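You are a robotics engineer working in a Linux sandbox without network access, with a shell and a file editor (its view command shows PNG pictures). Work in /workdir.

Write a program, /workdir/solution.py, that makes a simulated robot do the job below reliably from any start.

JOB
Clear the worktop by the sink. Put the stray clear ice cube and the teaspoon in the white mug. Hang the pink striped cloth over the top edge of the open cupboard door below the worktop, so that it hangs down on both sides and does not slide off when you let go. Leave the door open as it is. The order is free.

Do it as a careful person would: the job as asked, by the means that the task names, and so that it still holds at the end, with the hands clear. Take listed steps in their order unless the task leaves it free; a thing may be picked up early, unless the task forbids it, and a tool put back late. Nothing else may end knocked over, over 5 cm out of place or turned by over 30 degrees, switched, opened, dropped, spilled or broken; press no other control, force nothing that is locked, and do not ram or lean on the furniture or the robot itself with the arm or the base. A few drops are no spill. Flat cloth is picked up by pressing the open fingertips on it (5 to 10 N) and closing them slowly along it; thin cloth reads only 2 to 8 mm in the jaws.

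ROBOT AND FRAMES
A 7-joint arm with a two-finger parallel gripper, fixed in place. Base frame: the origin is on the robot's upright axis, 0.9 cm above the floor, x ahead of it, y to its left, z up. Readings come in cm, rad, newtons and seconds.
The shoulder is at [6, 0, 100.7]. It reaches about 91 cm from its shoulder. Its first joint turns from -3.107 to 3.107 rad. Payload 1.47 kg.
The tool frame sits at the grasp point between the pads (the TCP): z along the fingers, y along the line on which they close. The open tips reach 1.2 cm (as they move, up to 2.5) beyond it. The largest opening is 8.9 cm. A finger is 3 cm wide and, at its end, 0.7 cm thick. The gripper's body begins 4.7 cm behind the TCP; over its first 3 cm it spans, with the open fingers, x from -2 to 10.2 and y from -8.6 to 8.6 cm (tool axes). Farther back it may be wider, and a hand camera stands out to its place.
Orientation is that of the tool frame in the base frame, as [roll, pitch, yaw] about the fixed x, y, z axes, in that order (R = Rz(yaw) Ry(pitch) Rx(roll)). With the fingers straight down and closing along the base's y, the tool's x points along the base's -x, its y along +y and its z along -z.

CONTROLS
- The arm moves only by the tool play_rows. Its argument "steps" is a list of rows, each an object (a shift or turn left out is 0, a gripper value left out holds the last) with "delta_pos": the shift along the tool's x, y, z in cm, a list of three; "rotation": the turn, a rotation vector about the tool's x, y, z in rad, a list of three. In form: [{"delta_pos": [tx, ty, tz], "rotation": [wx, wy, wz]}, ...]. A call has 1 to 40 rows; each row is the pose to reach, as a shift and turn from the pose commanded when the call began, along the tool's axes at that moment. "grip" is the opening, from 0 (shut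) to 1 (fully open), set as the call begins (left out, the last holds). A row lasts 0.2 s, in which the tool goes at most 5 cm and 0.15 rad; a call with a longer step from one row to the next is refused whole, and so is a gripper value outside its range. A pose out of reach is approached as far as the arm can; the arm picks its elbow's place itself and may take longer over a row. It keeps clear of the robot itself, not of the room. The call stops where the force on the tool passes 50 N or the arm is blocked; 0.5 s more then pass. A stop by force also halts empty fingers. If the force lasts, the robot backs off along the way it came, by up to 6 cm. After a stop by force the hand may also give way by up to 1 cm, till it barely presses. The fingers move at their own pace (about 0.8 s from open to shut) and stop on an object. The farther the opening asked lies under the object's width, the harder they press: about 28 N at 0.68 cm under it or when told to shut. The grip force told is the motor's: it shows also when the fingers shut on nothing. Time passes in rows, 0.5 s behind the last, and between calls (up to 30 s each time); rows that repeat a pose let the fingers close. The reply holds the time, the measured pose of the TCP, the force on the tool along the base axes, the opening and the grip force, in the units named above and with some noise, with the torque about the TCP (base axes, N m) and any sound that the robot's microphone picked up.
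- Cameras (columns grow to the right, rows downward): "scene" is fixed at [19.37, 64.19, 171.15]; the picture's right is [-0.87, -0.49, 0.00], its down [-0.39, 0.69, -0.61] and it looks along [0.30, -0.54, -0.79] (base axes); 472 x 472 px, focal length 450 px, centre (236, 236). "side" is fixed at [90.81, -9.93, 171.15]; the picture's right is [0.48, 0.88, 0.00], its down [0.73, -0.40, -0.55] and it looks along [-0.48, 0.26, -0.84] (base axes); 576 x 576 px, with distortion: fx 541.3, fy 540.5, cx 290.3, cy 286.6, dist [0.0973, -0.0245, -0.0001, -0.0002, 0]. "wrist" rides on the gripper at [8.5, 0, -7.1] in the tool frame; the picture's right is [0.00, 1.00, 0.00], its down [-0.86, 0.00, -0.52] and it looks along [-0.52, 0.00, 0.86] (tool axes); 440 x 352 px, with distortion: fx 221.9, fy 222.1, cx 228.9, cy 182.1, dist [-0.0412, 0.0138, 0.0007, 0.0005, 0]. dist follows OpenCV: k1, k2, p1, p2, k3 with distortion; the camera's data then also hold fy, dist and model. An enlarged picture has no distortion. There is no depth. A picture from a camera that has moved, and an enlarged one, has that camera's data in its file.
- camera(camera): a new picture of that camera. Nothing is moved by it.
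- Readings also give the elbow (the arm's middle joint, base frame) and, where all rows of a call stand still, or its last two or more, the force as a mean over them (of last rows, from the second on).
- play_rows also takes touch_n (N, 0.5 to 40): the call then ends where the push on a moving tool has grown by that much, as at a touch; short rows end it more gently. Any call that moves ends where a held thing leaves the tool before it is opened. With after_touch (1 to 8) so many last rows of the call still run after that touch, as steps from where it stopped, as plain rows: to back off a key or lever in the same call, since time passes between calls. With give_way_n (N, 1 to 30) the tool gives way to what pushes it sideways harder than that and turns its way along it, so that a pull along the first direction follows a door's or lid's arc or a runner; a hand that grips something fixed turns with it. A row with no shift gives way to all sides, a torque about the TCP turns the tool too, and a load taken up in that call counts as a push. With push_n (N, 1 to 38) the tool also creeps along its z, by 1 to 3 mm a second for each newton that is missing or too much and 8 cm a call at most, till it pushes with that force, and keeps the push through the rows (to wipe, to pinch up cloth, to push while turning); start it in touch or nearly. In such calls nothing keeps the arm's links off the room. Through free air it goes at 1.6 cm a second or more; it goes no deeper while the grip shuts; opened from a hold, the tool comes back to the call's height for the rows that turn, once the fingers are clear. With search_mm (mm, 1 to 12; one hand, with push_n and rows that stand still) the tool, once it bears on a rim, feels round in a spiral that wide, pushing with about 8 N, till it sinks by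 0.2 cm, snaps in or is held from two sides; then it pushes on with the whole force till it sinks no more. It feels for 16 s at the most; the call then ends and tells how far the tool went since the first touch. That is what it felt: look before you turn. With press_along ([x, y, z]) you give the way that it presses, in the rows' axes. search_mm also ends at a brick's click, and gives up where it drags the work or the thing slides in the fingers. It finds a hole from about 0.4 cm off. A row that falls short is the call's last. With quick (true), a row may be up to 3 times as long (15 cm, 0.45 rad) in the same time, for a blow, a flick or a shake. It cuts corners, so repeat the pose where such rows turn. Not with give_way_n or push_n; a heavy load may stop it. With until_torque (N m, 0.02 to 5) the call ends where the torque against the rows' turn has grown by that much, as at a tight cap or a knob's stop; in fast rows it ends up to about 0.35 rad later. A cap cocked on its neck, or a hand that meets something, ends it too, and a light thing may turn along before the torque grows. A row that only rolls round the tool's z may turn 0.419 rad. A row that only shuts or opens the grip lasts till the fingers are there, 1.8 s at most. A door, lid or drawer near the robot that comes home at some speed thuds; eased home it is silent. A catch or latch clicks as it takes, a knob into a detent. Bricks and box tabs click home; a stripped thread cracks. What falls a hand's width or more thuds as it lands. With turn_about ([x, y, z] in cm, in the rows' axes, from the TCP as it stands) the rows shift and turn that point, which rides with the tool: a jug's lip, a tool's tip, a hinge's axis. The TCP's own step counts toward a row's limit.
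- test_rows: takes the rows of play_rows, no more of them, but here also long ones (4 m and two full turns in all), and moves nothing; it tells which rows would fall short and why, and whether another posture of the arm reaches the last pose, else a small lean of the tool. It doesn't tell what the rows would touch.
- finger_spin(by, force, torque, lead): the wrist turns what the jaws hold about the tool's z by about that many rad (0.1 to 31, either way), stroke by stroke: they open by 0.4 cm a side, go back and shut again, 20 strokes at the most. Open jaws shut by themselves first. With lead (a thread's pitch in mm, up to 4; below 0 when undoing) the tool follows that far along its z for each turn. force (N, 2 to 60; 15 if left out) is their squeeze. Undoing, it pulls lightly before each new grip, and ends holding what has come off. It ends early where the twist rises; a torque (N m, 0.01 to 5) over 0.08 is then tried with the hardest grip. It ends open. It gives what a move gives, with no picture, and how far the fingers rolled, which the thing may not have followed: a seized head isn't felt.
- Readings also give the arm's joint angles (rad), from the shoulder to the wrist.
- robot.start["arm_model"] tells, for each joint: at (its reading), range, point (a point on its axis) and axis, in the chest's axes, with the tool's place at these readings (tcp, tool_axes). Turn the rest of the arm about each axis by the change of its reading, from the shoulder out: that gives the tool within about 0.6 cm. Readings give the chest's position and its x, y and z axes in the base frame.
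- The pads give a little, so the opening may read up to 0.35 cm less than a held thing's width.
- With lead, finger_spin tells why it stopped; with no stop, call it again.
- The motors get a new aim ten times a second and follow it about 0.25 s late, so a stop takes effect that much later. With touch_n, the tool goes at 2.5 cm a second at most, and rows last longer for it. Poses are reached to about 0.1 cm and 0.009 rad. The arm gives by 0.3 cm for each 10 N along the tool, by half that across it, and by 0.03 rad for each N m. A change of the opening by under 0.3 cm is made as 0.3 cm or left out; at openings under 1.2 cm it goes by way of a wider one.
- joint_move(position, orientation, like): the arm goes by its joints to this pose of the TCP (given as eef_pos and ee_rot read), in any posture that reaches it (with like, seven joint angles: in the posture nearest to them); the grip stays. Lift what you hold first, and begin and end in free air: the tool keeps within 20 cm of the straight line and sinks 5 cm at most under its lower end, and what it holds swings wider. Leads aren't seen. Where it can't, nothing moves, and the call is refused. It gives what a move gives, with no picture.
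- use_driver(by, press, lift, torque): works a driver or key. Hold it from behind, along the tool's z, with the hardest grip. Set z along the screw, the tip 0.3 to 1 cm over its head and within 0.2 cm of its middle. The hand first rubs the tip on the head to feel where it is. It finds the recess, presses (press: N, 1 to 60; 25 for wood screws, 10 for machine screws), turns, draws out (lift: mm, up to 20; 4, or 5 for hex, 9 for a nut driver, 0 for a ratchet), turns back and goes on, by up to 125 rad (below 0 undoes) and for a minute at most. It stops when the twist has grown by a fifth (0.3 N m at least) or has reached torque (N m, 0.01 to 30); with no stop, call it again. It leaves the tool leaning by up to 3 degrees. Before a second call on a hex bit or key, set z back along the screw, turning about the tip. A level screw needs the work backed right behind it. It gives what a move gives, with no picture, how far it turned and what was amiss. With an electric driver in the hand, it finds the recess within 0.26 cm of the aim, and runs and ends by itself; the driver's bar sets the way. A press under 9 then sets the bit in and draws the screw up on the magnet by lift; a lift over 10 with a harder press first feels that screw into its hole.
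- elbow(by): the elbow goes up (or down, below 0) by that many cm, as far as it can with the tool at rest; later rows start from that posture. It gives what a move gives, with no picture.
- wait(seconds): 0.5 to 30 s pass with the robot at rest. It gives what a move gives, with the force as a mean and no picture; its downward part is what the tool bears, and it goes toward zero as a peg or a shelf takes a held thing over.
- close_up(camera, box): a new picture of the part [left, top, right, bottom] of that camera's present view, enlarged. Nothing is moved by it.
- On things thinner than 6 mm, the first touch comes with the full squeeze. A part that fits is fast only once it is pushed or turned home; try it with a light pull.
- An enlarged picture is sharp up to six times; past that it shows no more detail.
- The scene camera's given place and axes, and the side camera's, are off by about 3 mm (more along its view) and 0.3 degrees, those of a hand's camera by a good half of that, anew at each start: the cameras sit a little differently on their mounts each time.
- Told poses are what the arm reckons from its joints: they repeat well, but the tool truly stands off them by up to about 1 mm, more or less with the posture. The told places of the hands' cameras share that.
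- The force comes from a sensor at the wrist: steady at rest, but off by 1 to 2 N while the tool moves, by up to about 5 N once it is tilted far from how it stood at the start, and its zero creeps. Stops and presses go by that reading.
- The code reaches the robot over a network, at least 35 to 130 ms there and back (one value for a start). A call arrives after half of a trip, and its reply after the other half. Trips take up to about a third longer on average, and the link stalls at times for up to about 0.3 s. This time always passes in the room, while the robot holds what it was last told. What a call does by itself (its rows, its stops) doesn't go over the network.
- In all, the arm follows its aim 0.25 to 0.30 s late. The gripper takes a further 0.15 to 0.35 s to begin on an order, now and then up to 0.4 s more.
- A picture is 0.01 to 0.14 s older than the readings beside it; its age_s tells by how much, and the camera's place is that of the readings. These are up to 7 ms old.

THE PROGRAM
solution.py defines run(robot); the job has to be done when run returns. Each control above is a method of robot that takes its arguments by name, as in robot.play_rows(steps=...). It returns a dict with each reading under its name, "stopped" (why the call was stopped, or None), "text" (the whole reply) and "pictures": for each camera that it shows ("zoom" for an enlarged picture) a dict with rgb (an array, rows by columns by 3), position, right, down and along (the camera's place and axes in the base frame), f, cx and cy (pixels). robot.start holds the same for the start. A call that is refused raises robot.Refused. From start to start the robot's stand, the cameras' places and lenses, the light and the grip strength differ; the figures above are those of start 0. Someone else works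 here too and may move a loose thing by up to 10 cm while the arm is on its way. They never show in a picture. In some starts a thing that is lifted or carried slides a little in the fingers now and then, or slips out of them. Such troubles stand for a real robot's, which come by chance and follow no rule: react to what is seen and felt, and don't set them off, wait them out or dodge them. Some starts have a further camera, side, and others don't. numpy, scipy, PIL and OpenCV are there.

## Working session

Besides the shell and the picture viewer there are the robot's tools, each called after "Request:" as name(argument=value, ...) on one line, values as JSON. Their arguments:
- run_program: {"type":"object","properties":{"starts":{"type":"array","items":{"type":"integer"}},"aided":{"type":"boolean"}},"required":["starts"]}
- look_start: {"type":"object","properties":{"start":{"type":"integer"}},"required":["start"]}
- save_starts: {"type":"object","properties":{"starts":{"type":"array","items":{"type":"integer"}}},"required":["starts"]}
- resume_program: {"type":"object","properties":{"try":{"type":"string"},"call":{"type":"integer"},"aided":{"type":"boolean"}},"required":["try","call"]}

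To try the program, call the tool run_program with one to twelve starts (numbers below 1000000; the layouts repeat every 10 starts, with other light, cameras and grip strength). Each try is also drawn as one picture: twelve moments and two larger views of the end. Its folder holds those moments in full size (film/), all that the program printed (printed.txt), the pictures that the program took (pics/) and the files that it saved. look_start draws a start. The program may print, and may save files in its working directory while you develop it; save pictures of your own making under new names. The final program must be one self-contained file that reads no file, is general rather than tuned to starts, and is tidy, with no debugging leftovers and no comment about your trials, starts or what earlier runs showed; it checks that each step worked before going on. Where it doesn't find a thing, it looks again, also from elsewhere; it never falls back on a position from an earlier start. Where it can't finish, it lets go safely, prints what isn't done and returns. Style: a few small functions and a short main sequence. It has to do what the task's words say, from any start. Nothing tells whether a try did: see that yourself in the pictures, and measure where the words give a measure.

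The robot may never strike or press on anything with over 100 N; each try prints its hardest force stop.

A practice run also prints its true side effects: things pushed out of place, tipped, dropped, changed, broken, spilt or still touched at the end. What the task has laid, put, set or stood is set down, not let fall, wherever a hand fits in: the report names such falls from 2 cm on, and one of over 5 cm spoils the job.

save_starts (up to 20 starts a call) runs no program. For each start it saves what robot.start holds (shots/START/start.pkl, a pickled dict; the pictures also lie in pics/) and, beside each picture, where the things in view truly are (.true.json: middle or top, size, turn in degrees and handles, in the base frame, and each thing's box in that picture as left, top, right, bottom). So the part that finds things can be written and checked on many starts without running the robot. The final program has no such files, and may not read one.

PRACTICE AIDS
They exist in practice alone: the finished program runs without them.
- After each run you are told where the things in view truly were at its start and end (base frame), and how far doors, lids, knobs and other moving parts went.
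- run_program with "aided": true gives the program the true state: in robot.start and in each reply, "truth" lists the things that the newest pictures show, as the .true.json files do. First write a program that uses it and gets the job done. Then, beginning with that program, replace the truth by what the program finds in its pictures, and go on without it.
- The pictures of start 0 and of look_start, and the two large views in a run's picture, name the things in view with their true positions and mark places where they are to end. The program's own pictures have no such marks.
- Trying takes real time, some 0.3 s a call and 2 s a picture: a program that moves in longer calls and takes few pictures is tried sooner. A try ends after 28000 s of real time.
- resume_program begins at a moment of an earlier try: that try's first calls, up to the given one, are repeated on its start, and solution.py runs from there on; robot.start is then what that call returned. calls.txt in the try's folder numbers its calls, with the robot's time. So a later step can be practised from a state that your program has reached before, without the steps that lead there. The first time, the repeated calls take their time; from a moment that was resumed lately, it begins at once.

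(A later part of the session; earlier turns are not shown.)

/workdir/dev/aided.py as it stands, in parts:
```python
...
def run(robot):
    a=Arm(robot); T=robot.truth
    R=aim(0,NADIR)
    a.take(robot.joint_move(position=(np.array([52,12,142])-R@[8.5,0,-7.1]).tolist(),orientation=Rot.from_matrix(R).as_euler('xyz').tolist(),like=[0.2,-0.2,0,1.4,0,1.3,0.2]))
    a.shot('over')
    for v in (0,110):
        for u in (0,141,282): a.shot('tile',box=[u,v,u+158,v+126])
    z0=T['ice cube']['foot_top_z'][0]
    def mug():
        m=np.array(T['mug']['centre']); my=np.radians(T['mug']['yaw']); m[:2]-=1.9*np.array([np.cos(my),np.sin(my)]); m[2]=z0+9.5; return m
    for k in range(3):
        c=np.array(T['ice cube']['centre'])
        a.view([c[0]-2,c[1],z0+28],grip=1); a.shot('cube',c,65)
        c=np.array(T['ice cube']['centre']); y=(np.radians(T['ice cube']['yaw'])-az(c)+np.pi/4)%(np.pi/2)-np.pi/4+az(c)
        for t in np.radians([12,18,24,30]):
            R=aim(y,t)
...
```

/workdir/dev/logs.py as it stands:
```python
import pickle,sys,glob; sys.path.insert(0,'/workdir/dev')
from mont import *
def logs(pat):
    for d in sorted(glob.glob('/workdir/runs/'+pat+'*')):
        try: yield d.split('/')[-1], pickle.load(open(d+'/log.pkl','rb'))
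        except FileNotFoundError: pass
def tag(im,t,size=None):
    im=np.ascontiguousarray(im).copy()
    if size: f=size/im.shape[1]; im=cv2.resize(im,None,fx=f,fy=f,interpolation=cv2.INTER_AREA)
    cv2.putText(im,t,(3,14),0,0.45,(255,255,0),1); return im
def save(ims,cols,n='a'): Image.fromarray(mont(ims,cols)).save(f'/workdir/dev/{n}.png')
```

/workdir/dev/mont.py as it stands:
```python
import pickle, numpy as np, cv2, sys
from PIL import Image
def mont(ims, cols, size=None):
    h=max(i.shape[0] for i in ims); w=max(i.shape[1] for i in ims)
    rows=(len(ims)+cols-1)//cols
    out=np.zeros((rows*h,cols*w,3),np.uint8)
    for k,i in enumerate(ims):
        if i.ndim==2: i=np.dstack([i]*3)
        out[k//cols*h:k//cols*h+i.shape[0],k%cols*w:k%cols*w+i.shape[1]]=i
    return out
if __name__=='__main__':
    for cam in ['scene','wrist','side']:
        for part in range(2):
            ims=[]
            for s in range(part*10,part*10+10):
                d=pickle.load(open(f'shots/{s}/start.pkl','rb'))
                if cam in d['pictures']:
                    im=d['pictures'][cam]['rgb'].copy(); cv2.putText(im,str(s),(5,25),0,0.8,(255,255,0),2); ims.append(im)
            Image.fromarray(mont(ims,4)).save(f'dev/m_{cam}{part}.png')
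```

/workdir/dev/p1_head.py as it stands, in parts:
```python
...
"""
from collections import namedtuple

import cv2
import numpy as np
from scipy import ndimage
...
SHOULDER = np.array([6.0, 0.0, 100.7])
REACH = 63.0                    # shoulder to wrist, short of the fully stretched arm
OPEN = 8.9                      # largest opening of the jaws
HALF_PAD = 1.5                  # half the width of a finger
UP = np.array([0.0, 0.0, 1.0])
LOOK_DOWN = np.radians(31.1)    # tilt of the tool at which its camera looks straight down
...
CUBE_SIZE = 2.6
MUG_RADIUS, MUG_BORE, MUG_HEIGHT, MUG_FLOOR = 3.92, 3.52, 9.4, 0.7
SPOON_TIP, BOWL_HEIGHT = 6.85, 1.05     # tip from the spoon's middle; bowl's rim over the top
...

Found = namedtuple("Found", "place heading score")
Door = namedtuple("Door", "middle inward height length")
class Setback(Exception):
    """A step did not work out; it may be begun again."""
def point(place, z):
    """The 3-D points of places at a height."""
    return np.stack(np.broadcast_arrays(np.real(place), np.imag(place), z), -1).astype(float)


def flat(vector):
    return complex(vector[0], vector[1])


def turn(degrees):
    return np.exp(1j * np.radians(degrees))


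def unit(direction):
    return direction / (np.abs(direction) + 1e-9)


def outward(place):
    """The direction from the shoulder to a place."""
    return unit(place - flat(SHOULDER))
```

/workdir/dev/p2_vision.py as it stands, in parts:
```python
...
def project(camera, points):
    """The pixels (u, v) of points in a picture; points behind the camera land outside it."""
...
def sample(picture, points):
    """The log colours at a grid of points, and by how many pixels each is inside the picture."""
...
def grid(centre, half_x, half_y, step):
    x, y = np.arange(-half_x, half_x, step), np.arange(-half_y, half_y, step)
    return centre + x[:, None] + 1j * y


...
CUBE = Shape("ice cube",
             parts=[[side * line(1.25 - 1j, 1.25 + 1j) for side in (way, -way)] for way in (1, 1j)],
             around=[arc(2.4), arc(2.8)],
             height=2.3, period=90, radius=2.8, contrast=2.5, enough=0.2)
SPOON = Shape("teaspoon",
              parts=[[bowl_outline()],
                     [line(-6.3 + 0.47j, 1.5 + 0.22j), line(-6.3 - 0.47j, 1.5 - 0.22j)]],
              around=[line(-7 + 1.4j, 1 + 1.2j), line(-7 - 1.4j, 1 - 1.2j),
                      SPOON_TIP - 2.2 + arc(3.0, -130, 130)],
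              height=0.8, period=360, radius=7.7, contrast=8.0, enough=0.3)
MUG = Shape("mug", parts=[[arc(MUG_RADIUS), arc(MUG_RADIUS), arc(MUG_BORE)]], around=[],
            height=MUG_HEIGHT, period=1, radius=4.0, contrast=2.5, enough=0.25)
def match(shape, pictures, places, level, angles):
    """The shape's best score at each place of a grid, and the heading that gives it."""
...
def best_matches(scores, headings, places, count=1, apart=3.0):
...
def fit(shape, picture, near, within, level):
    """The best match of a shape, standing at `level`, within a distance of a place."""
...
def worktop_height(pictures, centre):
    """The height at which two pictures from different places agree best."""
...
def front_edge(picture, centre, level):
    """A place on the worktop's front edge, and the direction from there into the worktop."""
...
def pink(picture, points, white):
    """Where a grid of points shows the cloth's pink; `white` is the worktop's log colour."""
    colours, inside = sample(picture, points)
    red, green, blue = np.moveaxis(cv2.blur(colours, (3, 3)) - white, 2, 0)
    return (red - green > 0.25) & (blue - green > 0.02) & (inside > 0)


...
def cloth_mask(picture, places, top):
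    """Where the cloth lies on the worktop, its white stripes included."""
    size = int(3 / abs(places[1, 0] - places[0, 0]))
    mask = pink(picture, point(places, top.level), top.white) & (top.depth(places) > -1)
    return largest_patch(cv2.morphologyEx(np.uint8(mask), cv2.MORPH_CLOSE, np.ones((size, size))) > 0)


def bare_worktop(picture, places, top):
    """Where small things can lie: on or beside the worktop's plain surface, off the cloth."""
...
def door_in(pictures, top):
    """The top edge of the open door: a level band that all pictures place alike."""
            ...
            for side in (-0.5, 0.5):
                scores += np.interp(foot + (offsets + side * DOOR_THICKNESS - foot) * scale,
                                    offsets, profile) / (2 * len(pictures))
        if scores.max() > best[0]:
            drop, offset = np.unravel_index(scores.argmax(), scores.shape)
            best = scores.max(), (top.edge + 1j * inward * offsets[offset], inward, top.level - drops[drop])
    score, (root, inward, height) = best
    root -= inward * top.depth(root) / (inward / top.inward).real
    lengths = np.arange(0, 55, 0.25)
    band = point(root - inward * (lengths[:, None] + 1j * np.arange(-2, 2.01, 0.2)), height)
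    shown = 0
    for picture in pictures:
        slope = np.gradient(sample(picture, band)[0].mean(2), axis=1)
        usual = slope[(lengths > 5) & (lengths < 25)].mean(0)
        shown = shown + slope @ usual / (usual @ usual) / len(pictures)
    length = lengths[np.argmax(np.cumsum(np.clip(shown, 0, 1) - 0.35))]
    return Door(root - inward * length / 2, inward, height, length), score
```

```bash
cd /workdir; cat > dev/p3_hand.py <<'EOF'
# ---------------------------------------------------------------- the arm

def aim(heading, tilt=0.0):
    """Tool axes: fingers down, the camera towards `heading`, the tips swung that way by `tilt`."""
    swing = Rotation.from_euler("ZY", [np.angle(heading), -tilt], degrees=False)
    return swing.as_matrix() @ np.diag([1.0, -1.0, -1.0])


def fingertip(width):
    """How far the tips reach beyond the TCP; they swing on links as the opening changes."""
    return np.sqrt(5.5 ** 2 - (width / 2 - 0.9) ** 2) - 3.0


def in_reach(pose):
    """Whether the arm gets to a pose; its wrist sits 24.7 behind the TCP and 7.6 beside it."""
    wrist = pose.position - 24.7 * pose.axes[:, 2] - SHOULDER
    along = wrist @ pose.axes[:, 2]
    return np.hypot(along, np.sqrt(wrist @ wrist - along ** 2) - 7.6) < REACH


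def clears_mug(pose, width, mug, level):
    """Whether the fingers and the gripper's body keep off the mug on their way down to a pose."""
    fingers = [(x, y * (width / 2 + 0.7 + back / 2), fingertip(width) - back)
               for x in (-HALF_PAD, HALF_PAD) for y in (-1, 1) for back in range(7)]
    body = [(x, y * (width / 2 + 4.2), z) for x in np.linspace(-2, 10.2, 5)
            for y in np.linspace(-1, 1, 5) for z in (-4.7, -8, -12)]
    x, y, z = (pose.position + np.array(fingers + body) @ pose.axes.T).T
    return np.all((np.abs(x + 1j * y - mug.place) > MUG_RADIUS + 0.5) | (z > level + MUG_HEIGHT + 0.5))


class Hand:
    """The gripper with its camera. It knows its pose and where it took what it holds."""

    def __init__(self, robot):
        self.robot, self.taken_at = robot, None
        self.note(robot.start)
        self.lens = robot.start["pictures"]["wrist"]
        self.mount = {key: self.axes.T @ self.lens[key] for key in ("right", "down", "along")}
        self.eye = self.axes.T @ (self.lens["position"] - self.position)

    def note(self, reply):
        self.position, self.width = np.array(reply["eef_pos"], float), reply["width"]
        self.axes = Rotation.from_euler("xyz", reply["ee_rot"]).as_matrix()
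        if self.taken_at and self.width < 0.08:
            self.taken_at = None
            raise Setback("the jaws are empty")
        return reply

    def move(self, position, axes=None, step=3.0, **options):
        """Go straight to a pose, `step` cm a row. Tells whether a touch (touch_n) ended the move."""
        axes, rows_left = self.axes if axes is None else axes, np.inf
        while rows_left > 40:
            shift = self.axes.T @ (position - self.position)
            spin = Rotation.from_matrix(self.axes.T @ axes).as_rotvec()
            count = 1 + int(max(np.linalg.norm(shift) / step, np.linalg.norm(spin) / 0.12))
            if count >= rows_left:
                break
            rows = [{"delta_pos": list(shift * share), "rotation": list(spin * share)}
                    for share in np.arange(1, min(count, 40) + 1) / count]
            stopped = self.note(self.robot.play_rows(steps=rows, **options))["stopped"]
            if stopped and "touch_n" in options:
                return True
            if stopped:
                raise Setback(stopped)
            rows_left = count
        if np.linalg.norm(position - self.position) > 1:
            raise Setback("the arm falls short of its aim")
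        return False

    def rise(self, z, **options):
        if self.position[2] < z - 0.5:
            self.move(point(flat(self.position), z), **options)

    def grip(self, width):
        self.note(self.robot.play_rows(steps=[{}], grip=min(width / OPEN, 1.0)))

    def hold(self):
        """Shut the jaws on a thing; from here on, empty jaws are a setback."""
        self.taken_at = Pose(self.position, self.axes)
        self.grip(0)

    def let_go(self, width):
        self.taken_at = None
        self.grip(width)

    def unwind(self, pose):
        """Go to a pose high in free air by the joints, elbow up and the wrist untwisted."""
        self.note(self.robot.joint_move(
            position=list(pose.position), like=[0.2, -0.2, 0.0, 1.4, 0.0, 1.3, 0.2],
            orientation=list(Rotation.from_matrix(pose.axes).as_euler("xyz"))))

    def viewpoint(self, place, z, heading=1, tilt=LOOK_DOWN):
        """The pose that has the camera over a place, by default looking straight down."""
        axes = aim(heading, tilt)
        return Pose(point(place, z) - axes @ self.eye, axes)

    def picture(self):
        return self.robot.camera(camera="wrist")["pictures"]["wrist"]

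    def enlarged(self, left, top, height):
        box = [int(edge) for edge in (left, top, left + 1.25 * height, top + height)]
        return self.robot.close_up(camera="wrist", box=box)["pictures"]["zoom"]

    def close_up(self, target, height):
        """An enlarged picture of the part, `height` pixels high, that lies around a point."""
        camera = {**self.lens, **{key: self.axes @ axis for key, axis in self.mount.items()},
                  "position": self.position + self.axes @ self.eye}
        (u, v), (rows, columns) = project(camera, target), self.lens["rgb"].shape[:2]
        return self.enlarged(np.clip(u - 0.625 * height, 0, columns - 1.25 * height),
                             np.clip(v - 0.5 * height, 0, rows - height), height)


# ---------------------------------------------------------------- finding things

class Worktop:
    """The worktop's height, front edge and colour, and where things were last seen on it."""

    def __init__(self, hand):
        pictures = []
        for place in (LOOKOUTS[0] - 10j, LOOKOUTS[0] + 10j):
            hand.unwind(hand.viewpoint(place, LOOKOUT_HEIGHT))
            pictures.append(hand.picture())
        self.level = worktop_height(pictures, LOOKOUTS[0] + 14)
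        self.edge, self.inward = front_edge(pictures[0], LOOKOUTS[0] - 2, self.level)
        strip = point(self.edge + self.inward * grid(5, 3, 12, 0.5), self.level)
        self.white = np.median(sample(pictures[0], strip)[0], (0, 1))
        self.leads, self.bare_places = {}, None

    def depth(self, places):
        """How far behind the front edge places lie."""
        return ((places - self.edge) / self.inward).real


def look_out(hand, top, lookout):
    hand.rise(top.level + CLEAR_HEIGHT)
    hand.move(*hand.viewpoint(lookout, LOOKOUT_HEIGHT), grip=1)
    return hand.picture()


def survey(hand, top, lookout):
    """Note the likeliest places of cube, spoon and mug, as they show from one lookout."""
    places = grid(lookout + 14, 29, 45, 0.125)
    bare = bare_worktop(look_out(hand, top, lookout), places, top)
    tiles = [hand.enlarged(left, upper, 126) for upper in (0, 110) for left in (0, 141, 282)]
    top.bare_places = places[::8, ::8][bare[::8, ::8]]
    for shape in (CUBE, SPOON, MUG):
        scores, headings = match(shape, tiles, places, top.level, np.arange(0, shape.period, 6))
        leads = best_matches(scores * (bare | (shape is MUG)), headings, places, count=2)
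        top.leads[shape.name] = [lead.place for lead in leads if lead.score > 0.7 * shape.enough]


def look_closely(hand, top, shape, place):
    """A thing as it shows from straight above a place, and that picture."""
    hand.rise(top.level + CLEAR_HEIGHT)
    hand.move(*hand.viewpoint(place, top.level + 30, outward(place)), grip=1)
    picture = hand.close_up(point(place, top.level), 180 if shape is SPOON else 130)
    return fit(shape, picture, place, 2.0, top.level), picture


def find(hand, top, shape):
    """Look where a thing was last seen; failing that, survey from one lookout after another."""
    for lookout in (None, *LOOKOUTS):
        if lookout is not None:
            survey(hand, top, lookout)
        for place in top.leads.pop(shape.name, []):
            found, picture = look_closely(hand, top, shape, place)
            if found.score > shape.enough and abs(found.place - place) > 1.5:
                found, picture = look_closely(hand, top, shape, found.place)
            if found.score > shape.enough:
                top.leads[shape.name] = [found.place]
                return found, picture
    raise Setback(f"the {shape.name} is not to be seen")


def look_into_mug(hand, top):
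    """The mug, the place of the cube in it (or None), and whether the spoon leans in it."""
    mug, picture = find(hand, top, MUG)
    cube = fit(CUBE._replace(around=[]), picture, mug.place, 2.3, top.level + MUG_FLOOR)
    wall = mug.place + np.arange(2.7, 3.9, 0.1)[:, None] * turn(np.arange(365))
    shade = cv2.GaussianBlur(sample(picture, point(wall, top.level + MUG_HEIGHT))[0].mean(2), (0, 0), 0.8)
    handle = np.median(np.abs(shade[:, 4:] - shade[:, :-4]).max(1))
    print(f"  in mug: mug {mug.score:.2f} cube {cube.score:.2f} handle {handle:.2f}")  # DEV
    return Contents(mug, cube.place if cube.score > 0.45 else None, handle > 0.22)


def find_cloth(hand, top):
    """Where to pinch the cloth, just inside its near side, and the direction into it from there."""
    for lookout in LOOKOUTS:
        places = grid(lookout + 14, 35, 45, 0.25)
        cloth = places[cloth_mask(look_out(hand, top, lookout), places, top)]
        if len(cloth) * 0.25 ** 2 > 50:
            slant = cv2.minAreaRect(np.float32([cloth.real, cloth.imag]).T.copy())[2]
            into = max(turn(slant + 90 * np.arange(4)), key=lambda way: (way / top.inward).real)
            local = (cloth - cloth.mean()) / into
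            near_side = local.real[np.argsort(np.abs(local.imag))[:len(local) // 8]].min()
            return cloth.mean() + into * (near_side + PINCH_MARGIN), into
    raise Setback("the cloth is not to be seen")


def find_door(hand, top):
    """Look down along the front of the cupboards for the open door's top edge."""
    for depth, z in ((-11, 28), (-17, 32)):
        pictures = []
        for aside, tilt in ((4, LOOK_DOWN), (22, 0.3), (42, 0.0)):
            place = top.edge + top.inward * (depth + 1j * aside)
            hand.rise(top.level + CLEAR_HEIGHT)
            hand.move(*hand.viewpoint(place, top.level + z, 1j * top.inward, tilt), grip=1)
            pictures.append(hand.picture())
        door, score = door_in(pictures, top)
        print(f"  door {score:.2f} {door}")  # DEV
        if score > 0.65 and door.length > 25:
            return door
    raise Setback("the open door is not to be seen")


EOF
cat > dev/p4_steps.py <<'EOF'
# ---------------------------------------------------------------- cube and spoon

def touch_down(hand, top, pose, width):
    """Lower the open fingers to a pose in which they just touch the worktop; note its height."""
    hand.move(pose.position + (CLEAR_HEIGHT - 3) * UP, pose.axes, grip=width / OPEN)
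    if (hand.move(pose.position + 1.5 * UP, pose.axes, step=0.5, touch_n=4)
            or not hand.move(pose.position - 1.5 * UP, pose.axes, step=0.15, touch_n=3)):
        raise Setback("the fingers do not meet the worktop where it should be")
    top.level += hand.position[2] - pose.position[2]


def on_worktop(place, level, heading, tilt, width):
    """The pose that has the lowest corners of the open fingers on either side of a place."""
    axes = aim(heading, tilt)
    return Pose(point(place, level) - axes @ [-HALF_PAD * np.sign(tilt), 0, fingertip(width)], axes)


def usable(pose, width, mug, top):
    above = Pose(pose.position + (CLEAR_HEIGHT - 3) * UP, pose.axes)
    return in_reach(pose) and in_reach(above) and clears_mug(pose, width, mug, top.level)


def hover_over_mug(hand, top, mug, pose_at):
    """Carry a thing to the pose that `pose_at` gives for the mug's place; follow a moved mug."""
    place = mug.place
    for _ in range(3):
        hand.move(*pose_at(place), step=1.5)
        seen = fit(MUG, hand.close_up(point(place, top.level + MUG_HEIGHT), 180), place, 2.0, top.level)
        print(f"  hover {seen.score:.2f} {abs(seen.place - place):.2f}")  # DEV
        if seen.score < MUG.enough:
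            seen = fit(MUG, hand.picture(), place, 12.0, top.level)
        if seen.score < MUG.enough:
            break
        if abs(seen.place - place) < 1.0:
            top.leads[MUG.name] = [place]
            return place
        place = seen.place
    raise Setback("the mug does not show under the hand")


def take_cube(hand, top, mug):
    cube, _ = find(hand, top, CUBE)
    headings = sorted(cube.heading * turn(90 * np.arange(4)), key=lambda way: -(way / outward(cube.place)).real)
    for heading, tilt in product(headings[:3], np.radians([12, 20, 30, 0, -12, -24])):
        corner = cube.place + heading * (1.3 * np.tan(-tilt) - HALF_PAD * np.sign(tilt) / np.cos(tilt))
        pose = on_worktop(corner, top.level, heading, tilt, CUBE_GAP)
        if usable(pose, CUBE_GAP, mug, top):
            break
    else:
        raise Setback("the hand has no room at the ice cube")
    touch_down(hand, top, pose, CUBE_GAP)
    middle = point(cube.place, top.level + CUBE_SIZE / 2)
    hand.move(middle - pose.axes @ [0, 0, fingertip(CUBE_SIZE)], pose.axes, step=0.5)
    hand.hold()
    if abs(hand.width - CUBE_SIZE) > 0.4:
        raise Setback("the ice cube sits askew in the jaws")
    hand.move(hand.position + (MUG_HEIGHT + 3) * UP, step=1.5)


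def cube_over(place, top, height=4.2):
    """The pose that has the fingertips on the mug's axis, `height` over its rim."""
    for tilt in np.radians([12, 18, 24, 30]):
        axes = aim(outward(place), tilt)
        pose = Pose(point(place, top.level + MUG_HEIGHT) - axes @ [0, 0, fingertip(CUBE_SIZE) + height], axes)
        if in_reach(pose):
            break
    return pose


def cube_into_mug(hand, top):
    """Lower the cube into the mug until the fingers meet its rim, and let go there."""
    mug, _ = find(hand, top, MUG)
    take_cube(hand, top, mug)
    above = cube_over(hover_over_mug(hand, top, mug, lambda place: cube_over(place, top)), top)
    forward = above.axes[:, 2]
    early = hand.move(above.position + 7.2 * forward, above.axes, step=0.4, touch_n=3)
    if early or not hand.move(above.position + 10.2 * forward, above.axes, step=0.15, touch_n=2):
        hand.move(*above)
        raise Setback("the fingers do not meet the mug's rim where it should be")
    hand.move(hand.position - 0.4 * forward)
    hand.let_go(hand.width + 0.6)
    hand.move(*above)


def spoon_grasp(spoon, top, heading, tilt):
    return on_worktop(spoon.place + SPOON_GRIP * spoon.heading, top.level, heading, tilt, SPOON_GAP)


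def slanted_grasp(spoon, mug, top):
    """A grasp from behind the handle, from which the spoon can be turned bowl down, or None."""
    poses = (spoon_grasp(spoon, top, spoon.heading, tilt) for tilt in np.radians([48, 42]))
    return next((pose for pose in poses if usable(pose, SPOON_GAP, mug, top)
                 and (spoon.heading / outward(spoon.place)).real > 0.2), None)


def relay_spoon(hand, top, spoon, mug):
    """Lay the spoon on a free spot, with its bowl turned further away from the robot."""
    swing = turn(np.clip(np.angle(top.inward / spoon.heading, deg=True), -80, 80))
    spots = top.bare_places[(np.abs(top.depth(top.bare_places) - 14) < 3)
                            & (np.abs(top.bare_places - mug.place) > 15)]
    spots = [spot for spot in spots[np.argsort(np.abs(spots - spoon.place))] if all(
        np.abs(top.bare_places - spot - end * swing * spoon.heading).min() < 1 for end in (-7, 7))]
    for spot, tilt, way in product(spots, np.radians([0, 15, 30, 45]), (1, -1)):
        laid = Found(spot, swing * spoon.heading, 0)
        poses = [spoon_grasp(lying, top, way * lying.heading, tilt) for lying in (spoon, laid)]
        if (all(usable(pose, SPOON_GAP, mug, top) for pose in poses)
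                and all((way * lying.heading / outward(lying.place)).real > -0.7 for lying in (spoon, laid))):
            break
    else:
        raise Setback("the hand has no room at the teaspoon")
    touch_down(hand, top, poses[0], SPOON_GAP)
    hand.hold()
    hand.taken_at = spoon_grasp(laid, top, way * laid.heading, tilt)
    put_back(hand, top)
    top.leads[SPOON.name] = [spot]


def take_spoon(hand, top, mug):
    """Pick the spoon up; gives the place of its tip and its direction, both in tool axes."""
    for _ in range(3):
        spoon, _ = find(hand, top, SPOON)
        pose = slanted_grasp(spoon, mug, top)
        if pose:
            break
        relay_spoon(hand, top, spoon, mug)
    else:
        raise Setback("the teaspoon lies badly")
    touch_down(hand, top, pose, SPOON_GAP)
    tip = point(spoon.place + SPOON_TIP * spoon.heading, top.level + BOWL_HEIGHT)
    tip, direction = hand.axes.T @ (tip - hand.position), hand.axes.T @ point(spoon.heading, 0)
    hand.hold()
    hand.move(hand.position + (MUG_HEIGHT + 3) * UP, step=1.5)
    return tip, direction


def spoon_over(place, top, tip, direction, side):
    """The pose that has the spoon's tip just over the mug, bowl down, the hand leaning outward."""
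    for swing in (145, 160, 172):
        axes = aim(outward(place) * turn(side * swing), np.radians(11) - np.arctan2(direction[0], direction[2]))
        pose = Pose(point(place, top.level + MUG_HEIGHT + 2) - axes @ tip, axes)
        if in_reach(pose):
            break
    return pose


def spoon_into_mug(hand, top):
    """Stand the spoon in the mug, beside the cube, and let it lean on the rim."""
    mug, cube, _ = look_into_mug(hand, top)
    tip, direction = take_spoon(hand, top, mug)
    side = np.sign((flat(hand.axes[:, 2]) / outward(mug.place)).imag) or 1
    hand.move(*spoon_over(flat(hand.position + hand.axes @ tip / 2), top, tip, direction, side), step=1.5)
    place = hover_over_mug(hand, top, mug, lambda place: spoon_over(place, top, tip, direction, side))
    above = Pose(hand.position, hand.axes)
    offsets = unit(flat(hand.axes[:, 1])) * np.array([1, -1, 2j, 1 + 1.4j, -1 + 1.4j, -1.2j])
    offset = 0 if cube is None else max(offsets, key=lambda offset: abs(mug.place + offset - cube))
    floor = point(place + offset, top.level + MUG_FLOOR) - hand.axes @ tip
    if (hand.move(floor + 4.5 * UP, step=0.5, touch_n=3) or not hand.move(floor - 2.5 * UP, step=0.15, touch_n=2)
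            or fit(MUG, hand.picture(), place, 2.0, top.level).score < MUG.enough):
        hand.move(*above)
        raise Setback("the teaspoon does not come to stand in the mug")
    print(f"  tip over floor {hand.position[2] - floor[2]:.2f}")  # DEV
    hand.let_go(SPOON_GAP)
    hand.move(hand.position - 4 * hand.axes[:, 2], step=1.5)


# ---------------------------------------------------------------- the cloth

def take_cloth(hand, top):
    """Press the open fingertips on the cloth and gather a fold between them."""
    place, into = find_cloth(hand, top)
    tilts = [tilt for tilt in np.radians([0, 8, 16, 24])]
    pose = on_worktop(place, top.level, 1j * into, 0.0, CLOTH_GAP)
    hand.move(pose.position + 10 * UP, pose.axes, grip=CLOTH_GAP / OPEN)
    hand.move(pose.position + 4 * UP, pose.axes, step=0.5, touch_n=4)
    if not hand.move(pose.position - 1.5 * UP, pose.axes, step=0.15, touch_n=4):
        raise Setback("the fingers do not meet the cloth")
    for width in np.linspace(CLOTH_GAP, 0, 5):
        hand.note(hand.robot.play_rows(steps=[{}] * 4, grip=width / OPEN, push_n=7))
    hand.taken_at = pose
    hand.move(hand.position + 5 * UP, step=1)
    hand.move(point(place - 4 * into, top.level + 22), step=2)


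def beside_door(door, across, up):
    """The TCP's place that has the shut fingertips so far across the door and over its top edge."""
    return point(door.middle + 1j * door.inward * across, door.height + up + fingertip(0))


def hanging_lengths(hand, top, door):
    """How far the cloth hangs down each face of the door."""
    lengths, drops = [], np.arange(1, 25, 0.25)
    for side in (1, -1):
        hand.move(beside_door(door, 14 * side, 20), aim(door.inward), grip=0)
        face = door.middle + door.inward * (np.arange(-20, 20, 0.25) + 1.5j * side)
        shown = pink(hand.picture(), point(face, door.height - drops[:, None]), top.white)
        lengths.append(0.25 * np.sum(shown.sum(1) * 0.25 > 2))
    print("  hanging", lengths)  # DEV
    return lengths


def cloth_over_door(hand, top):
    """Draw the cloth half way over the door's top edge, lower its end beyond it and let go."""
    top.door = door = find_door(hand, top)
    take_cloth(hand, top)
    axes, place = aim(door.inward), flat(hand.position)
    hand.move(point(place - top.inward * (top.depth(place) + 10), top.level + 22), axes, step=2)
    hand.move(beside_door(door, -12, OVERHANG + 12), axes, step=2)
    hand.move(beside_door(door, -9, OVERHANG), axes, step=2)
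    for angle in np.radians([0, 30, 60, 90, 110]):
        hand.move(beside_door(door, OVERHANG * np.sin(angle), OVERHANG * np.cos(angle)), axes, step=1.5)
    hand.let_go(3.6)
    hand.move(hand.position + 22 * UP, step=2)


# ---------------------------------------------------------------- the job

def put_back(hand, top):
    """Set what the hand holds down where it was taken, feeling for the worktop, and let go."""
    position, axes = hand.taken_at
    hand.rise(position[2] + MUG_HEIGHT + 3, step=1.5)
    hand.move(point(flat(position), hand.position[2]), axes, step=1.5)
    hand.move(position + 1.5 * UP, axes, step=0.5, touch_n=4) or hand.move(position, axes, step=0.15, touch_n=2)
    hand.let_go(hand.width + 2)


def withdraw(hand, top):
    """Leave the hand empty and high over the worktop."""
    for action in (lambda: hand.taken_at and put_back(hand, top),
                   lambda: hand.rise(top.level + CLEAR_HEIGHT),
                   lambda: hand.unwind(hand.viewpoint(LOOKOUTS[0], LOOKOUT_HEIGHT))):
        with suppress(Setback, hand.robot.Refused):
            action()


def achieve(hand, top, step, worked):
    """Do a step until the pictures show that it worked; tells whether it did."""
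    for _ in range(TRIES):
        for action in (step, worked):
            try:
                if action(hand, top):
                    return True
            except (Setback, hand.robot.Refused) as reason:
                print(f"Setback: {reason}")
            withdraw(hand, top)
    return False


def cube_is_in(hand, top):
    return look_into_mug(hand, top).cube is not None


def spoon_is_in(hand, top):
    return look_into_mug(hand, top).spoon


def cloth_hangs(hand, top):
    return top.door is not None and min(hanging_lengths(hand, top, top.door)) > 5


def run(robot):
    hand = Hand(robot)
    top = Worktop(hand)
    top.door = None
    undone = [what for what, step, worked in (
        ("the ice cube is not in the mug", cube_into_mug, cube_is_in),
        ("the teaspoon is not in the mug", spoon_into_mug, spoon_is_in),
        ("the cloth does not hang over the door", cloth_over_door, cloth_hangs),
    ) if not achieve(hand, top, step, worked)]
    withdraw(hand, top)
    print("Not done: " + "; ".join(undone) if undone else "All three steps are done.")
EOF
python3 - <<'EOF'
import re
p='/workdir/dev/p1_head.py'; s=open(p).read()
s=s.replace("from collections import namedtuple\n","from collections import namedtuple\nfrom contextlib import suppress\nfrom itertools import product\n")
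s=s.replace('''Found = namedtuple''','''# How the job is done.
LOOKOUTS = (52 + 12j, 58 - 2j, 56 + 26j)    # where the camera goes to look down on the worktop
LOOKOUT_HEIGHT = 142.0
CLEAR_HEIGHT = 19.0             # of the TCP over the worktop, to pass over mug and spoon
CUBE_GAP, SPOON_GAP, CLOTH_GAP = 5.3, 2.6, 5.3      # openings before each grip
SPOON_GRIP = -2.2               # from the spoon's middle to where its handle stands clear
PINCH_MARGIN = 4.5              # from the cloth's hem to the pinch
OVERHANG = 13.0                 # of the cloth, from the pinch to the door's top edge
TRIES = 4

Pose = namedtuple("Pose", "position axes")
Contents = namedtuple("Contents", "mug cube spoon")
Found = namedtuple''')
open(p,'w').write(s)
p='/workdir/dev/p2_vision.py'; s=open(p).read()
old=s[s.index("    shown = 0\n    for picture in pictures:\n        slope = np.gradient(sample(picture, band)"):s.index("    return Door(root")]
print(old)
EOF
cat > dev/mk.sh <<'EOF'
#!/bin/bash
cd /workdir/dev
if [ "$1" = final ]; then cat p1_head.py p2_vision.py p3_hand.py p4_steps.py | grep -v '# DEV$' > ../solution.py
else cat p1_head.py p2_vision.py p3_hand.py p4_steps.py rec.py > ../solution.py; fi
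python3 -m pyflakes ../solution.py 2>/dev/null; python3 -m py_compile ../solution.py
EOF
chmod +x dev/mk.sh; tail -c 50 dev/p2_vision.py | xxd | tail -2
```

```text
    shown = 0
    for picture in pictures:
        slope = np.gradient(sample(picture, band)[0].mean(2), axis=1)
        usual = slope[(lengths > 5) & (lengths < 25)].mean(0)
        shown = shown + slope @ usual / (usual @ usual) / len(pictures)
    length = lengths[np.argmax(np.cumsum(np.clip(shown, 0, 1) - 0.35))]
bash: xxd: command not found
```

```bash
cd /workdir; python3 - <<'EOF'
p='/workdir/dev/p2_vision.py'; s=open(p).read()
a=s.index("    lengths = np.arange(0, 55, 0.25)"); b=s.index("    return Door(root")
s=s[:a]+'''    lengths = np.arange(0, 55, 0.25)
    band = point(root - inward * (lengths[:, None] + 1j * np.arange(-1.4, 1.41, 0.2)), height)
    shown = 0
    for picture in pictures:
        slope = np.gradient(cv2.blur(sample(picture, band)[0].mean(2), (1, 9)), axis=1)
        sides = [np.abs(half).max(1) for half in (slope[:, :5], slope[:, -5:])]
        shown = shown + np.mean(np.tanh(np.array(sides) / 0.04), 0) / len(pictures)
    length = lengths[np.argmax(np.cumsum(shown - 0.6))]
'''+s[b:]
if not s.endswith("\n\n\n"): s=s.rstrip("\n")+"\n\n\n"
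open(p,'w').write(s)
EOF
cat > dev/t.py <<'EOF'
import sys,time; sys.path.insert(0,'dev')
from logs import *
exec(open('dev/p1_head.py').read()+open('dev/p2_vision.py').read().replace("    length = lengths[","    print(np.round(shown[::12],1))\n    length = lengths["))
class Top:
    def depth(s,p): return ((p-s.edge)/s.inward).real
for n,L in logs('005'):
    if n[-1] in '17': continue
    T=L[0]['truth']; top=Top(); top.level=z0=T['mug']['foot_top_z'][0]; top.edge,top.inward=front_edge(L[0]['pic'],50+12j,z0)
    P=[e['pic'] for e in L if e['who'].startswith('door')]
    t=time.time(); d,sc=door_in(P,top)
    print(n,'%.2f drop %.1f angle %.1f len %.1f'%(sc,z0-d.height,90+np.angle(d.inward/top.inward,deg=True),d.length))
EOF
python3 dev/t.py
```

```text
[0.8 0.9 0.9 1.  0.9 0.9 0.9 0.9 0.9 0.9 0.9 0.9 0.9 0.4 0.3 0.3 0.2 0.4
 0.3]
005_start2 0.88 drop 17.8 angle 84.0 len 37.8
[1.  1.  1.  1.  1.  1.  1.  1.  1.  1.  1.  0.9 0.9 0.3 0.3 0.2 0.2 0.3
 0.3]
005_start3 0.87 drop 17.8 angle 82.0 len 38.2
[1.  1.  1.  1.  1.  1.  1.  1.  0.9 0.9 0.9 0.9 0.9 0.7 0.5 0.4 0.4 0.4
 0.4]
005_start5 0.90 drop 17.8 angle 87.0 len 39.2
[0.8 0.8 0.9 0.8 0.9 0.9 0.9 0.9 0.9 0.9 1.  1.  1.  0.2 0.2 0.2 0.3 0.2
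 0.3]
005_start6 0.84 drop 17.0 angle 92.0 len 37.5
[0.8 0.9 1.  0.9 0.9 0.9 0.9 0.8 0.9 0.8 0.9 0.9 0.9 0.4 0.3 0.3 0.4 0.4
 0.4]
005_start8 0.85 drop 17.5 angle 87.0 len 38.2
[1.  1.  1.  1.  1.  1.  1.  1.  1.  1.  1.  1.  0.9 0.3 0.2 0.3 0.3 0.2
 0.3]
005_start9 0.91 drop 17.5 angle 80.0 len 37.8
```

```bash
cd /workdir; sed -i 's/1.3 \* np.tan(-tilt)/1.3 * np.tan(tilt)/' dev/p4_steps.py; sed -i '/tilts = \[tilt for tilt in np.radians(\[0, 8, 16, 24\])\]/d' dev/p4_steps.py; dev/mk.sh; wc -l solution.py
```

```text
804 solution.py
```

Request:
run_program(starts=[20,21,27], aided=true)

```text
start 20: the program ran to its end; ended at 275 s after 152 calls; force stops 0; side effects: bar cloth on the floor; picture: runs/007_start20/film.png
truly, at the start (base frame, cm): ice cube middle [71.4, 14.1, 91.4], turned -4.0 degrees; mug middle [62.7, 32.6, 94.9], turned 86.0 degrees; teaspoon middle [59.4, 15.0, 90.8], turned -4.0 degrees; bar cloth middle [72.5, -10.1, 90.2], its own corners [[58.2, 6.9, 90.4], [55.7, -23.3, 90.3], [85.9, -26.4, 90.3], [88.4, 3.8, 90.2]], 100% lying open
truly, at the end (base frame, cm): ice cube middle [64.4, 30.6, 92.1], turned -3.0 degrees; mug middle [62.7, 32.5, 94.9], turned 86.0 degrees; teaspoon middle [62.8, 31.9, 96.7], turned -127.0 degrees; bar cloth middle [21.1, 45.6, 0.6], its own corners [[10.7, 52.5, -0.8], [19.9, 44.1, 2.4], [36.0, 47.9, -0.8], [34.6, 38.9, -0.8]], 35% lying open
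truly, parts that move: top sink unit drawer slides from 0 (shut) to 475 (open) mm: 0 at the start, 0 to 0 on the way, 0 at the end; second sink unit drawer slides from 0 (shut) to 475 (open) mm: 0 at the start, 0 to 0 on the way, 0 at the end; right sink unit sink cupboard door turns from 0 (shut) to 94 (open) degrees: 80.5 at the start, 80.5 to 80.5 on the way, 80.5 at the end
  hover 0.44 0.11
  in mug: mug 0.73 cube 0.73 handle 0.21
  in mug: mug 0.73 cube 0.73 handle 0.20
  hover 0.45 0.43
  tip over floor 2.21
  in mug: mug 0.69 cube 0.69 handle 0.87
  door 0.93 Door(middle=np.complex128(30.068033340948322+37.71374905536935j), inward=np.complex128(0.9723699203976767-0.23344536385590542j), height=np.float64(72.66220195868522), length=np.float64(38.5))
  hanging [np.float64(0.0), np.float64(0.0)]
  door 0.88 Door(middle=np.complex128(30.068033340948322+37.71374905536935j), inward=np.complex128(0.9723699203976767-0.23344536385590542j), height=np.float64(72.66220195868522), length=np.float64(38.5))
Setback: the cloth is not to be seen
  hanging [np.float64(0.0), np.float64(0.0)]
  door 0.85 Door(middle=np.complex128(30.068033340948322+37.71374905536935j), inward=np.complex128(0.9723699203976767-0.23344536385590542j), height=np.float64(72.66220195868522), length=np.float64(38.5))
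Setback: the cloth is not to be seen
  hanging [np.float64(0.0), np.float64(0.0)]
  door 0.87 Door(middle=np.complex128(30.370108852926474+37.45187444693375j), inward=np.complex128(0.9762960071199334-0.21643961393810288j), height=np.float64(72.66220195868522), length=np.float64(37.75))
Setback: the cloth is not to be seen
  hanging [np.float64(0.0), np.float64(0.0)]
Not done: the cloth does not hang over the door

start 21: the program ran to its end; ended at 278 s after 152 calls; force stops 0; side effects: bar cloth on the floor; picture: runs/007_start21/film.png
truly, at the start (base frame, cm): ice cube middle [67.4, 17.3, 92.8], turned -1.0 degrees; mug middle [57.6, 35.2, 96.3], turned 89.0 degrees; teaspoon middle [55.4, 17.4, 92.3], turned -1.0 degrees; bar cloth middle [70.1, -6.8, 91.6], its own corners [[54.7, 9.2, 91.8], [54.2, -21.1, 91.7], [84.5, -22.2, 91.7], [85.1, 8.1, 91.6]], 100% lying open
truly, at the end (base frame, cm): ice cube middle [58.5, 33.6, 93.5], turned 31.0 degrees; mug middle [57.5, 35.0, 96.3], turned 90.0 degrees; teaspoon middle [57.8, 34.3, 98.1], turned -131.0 degrees; bar cloth middle [24.8, 40.9, 2.3], its own corners [[23.0, 39.4, 0.6], [30.1, 38.3, 1.3], [11.2, 37.1, 1.1], [11.9, 41.1, 0.6]], 31% lying open
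truly, parts that move: top sink unit drawer slides from 0 (shut) to 475 (open) mm: 0 at the start, 0 to 0 on the way, 0 at the end; second sink unit drawer slides from 0 (shut) to 475 (open) mm: 0 at the start, 0 to 0 on the way, 0 at the end; right sink unit sink cupboard door turns from 0 (shut) to 94 (open) degrees: 86.6 at the start, 86.6 to 86.6 on the way, 86.6 at the end
  hover 0.37 0.16
  in mug: mug 0.70 cube 0.64 handle 0.10
  in mug: mug 0.69 cube 0.63 handle 0.10
  hover 0.51 0.00
  tip over floor 2.10
  in mug: mug 0.64 cube 0.55 handle 0.64
  door 0.86 Door(middle=np.complex128(24.479027754429556+34.96091077027597j), inward=np.complex128(0.998134798421867-0.06104853953485687j), height=np.float64(73.50220195868522), length=np.float64(38.5))
  hanging [np.float64(0.0), np.float64(0.0)]
  door 0.84 Door(middle=np.complex128(24.853328303837756+34.9380175679504j), inward=np.complex128(0.998134798421867-0.06104853953485687j), height=np.float64(73.50220195868522), length=np.float64(37.75))
Setback: the cloth is not to be seen
  hanging [np.float64(0.0), np.float64(0.0)]
  door 0.83 Door(middle=np.complex128(24.373038013469476+35.122136394425794j), inward=np.complex128(0.996917333733128-0.07845909572784494j), height=np.float64(73.75220195868522), length=np.float64(38.75))
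Setback: the cloth is not to be seen
  hanging [np.float64(0.0), np.float64(0.0)]
  door 0.86 Door(middle=np.complex128(24.603794604232288+34.95327970283412j), inward=np.complex128(0.998134798421867-0.06104853953485687j), height=np.float64(73.75220195868522), length=np.float64(38.25))
Setback: the cloth is not to be seen
  hanging [np.float64(0.0), np.float64(0.0)]
Not done: the cloth does not hang over the door

start 27: the program ran to its end; ended at 189 s after 91 calls; force stops 0; side effects: none; picture: runs/007_start27/film.png
truly, at the start (base frame, cm): ice cube middle [65.9, 15.9, 91.4], turned 0.0 degrees; mug middle [55.9, 33.7, 94.9], turned 90.0 degrees; teaspoon middle [53.9, 15.9, 90.9], turned 0.0 degrees; bar cloth middle [68.9, -8.2, 90.2], its own corners [[53.3, 7.6, 90.4], [53.2, -22.6, 90.3], [83.6, -23.4, 90.3], [83.7, 6.9, 90.2]], 100% lying open
truly, at the end (base frame, cm): ice cube middle [57.1, 32.8, 92.1], turned 44.0 degrees; mug middle [55.7, 33.5, 94.9], turned 91.0 degrees; teaspoon middle [56.1, 33.2, 96.9], turned -109.0 degrees; bar cloth middle [21.8, 34.3, 66.4], its own corners [[30.9, 33.8, 56.2], [9.4, 34.6, 58.7], [20.9, 25.3, 65.6], [19.1, 26.1, 70.0]], 20% lying open
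truly, parts that move: top sink unit drawer slides from 0 (shut) to 475 (open) mm: 0 at the start, 0 to 0 on the way, 0 at the end; second sink unit drawer slides from 0 (shut) to 475 (open) mm: 0 at the start, 0 to 0 on the way, 0 at the end; right sink unit sink cupboard door turns from 0 (shut) to 94 (open) degrees: 87.5 at the start, 87.5 to 87.5 on the way, 87.5 at the end
  hover 0.38 0.07
  in mug: mug 0.70 cube 0.63 handle 0.09
  in mug: mug 0.70 cube 0.63 handle 0.08
  hover 0.34 0.18
  tip over floor -0.02
  in mug: mug 0.65 cube 0.55 handle 0.44
  door 0.89 Door(middle=np.complex128(22.261955019750246+33.09733732648244j), inward=np.complex128(0.9993908270190958-0.03489949670250097j), height=np.float64(72.64220195868522), length=np.float64(39.25))
  hanging [np.float64(24.0), np.float64(21.0)]
All three steps are done.
```

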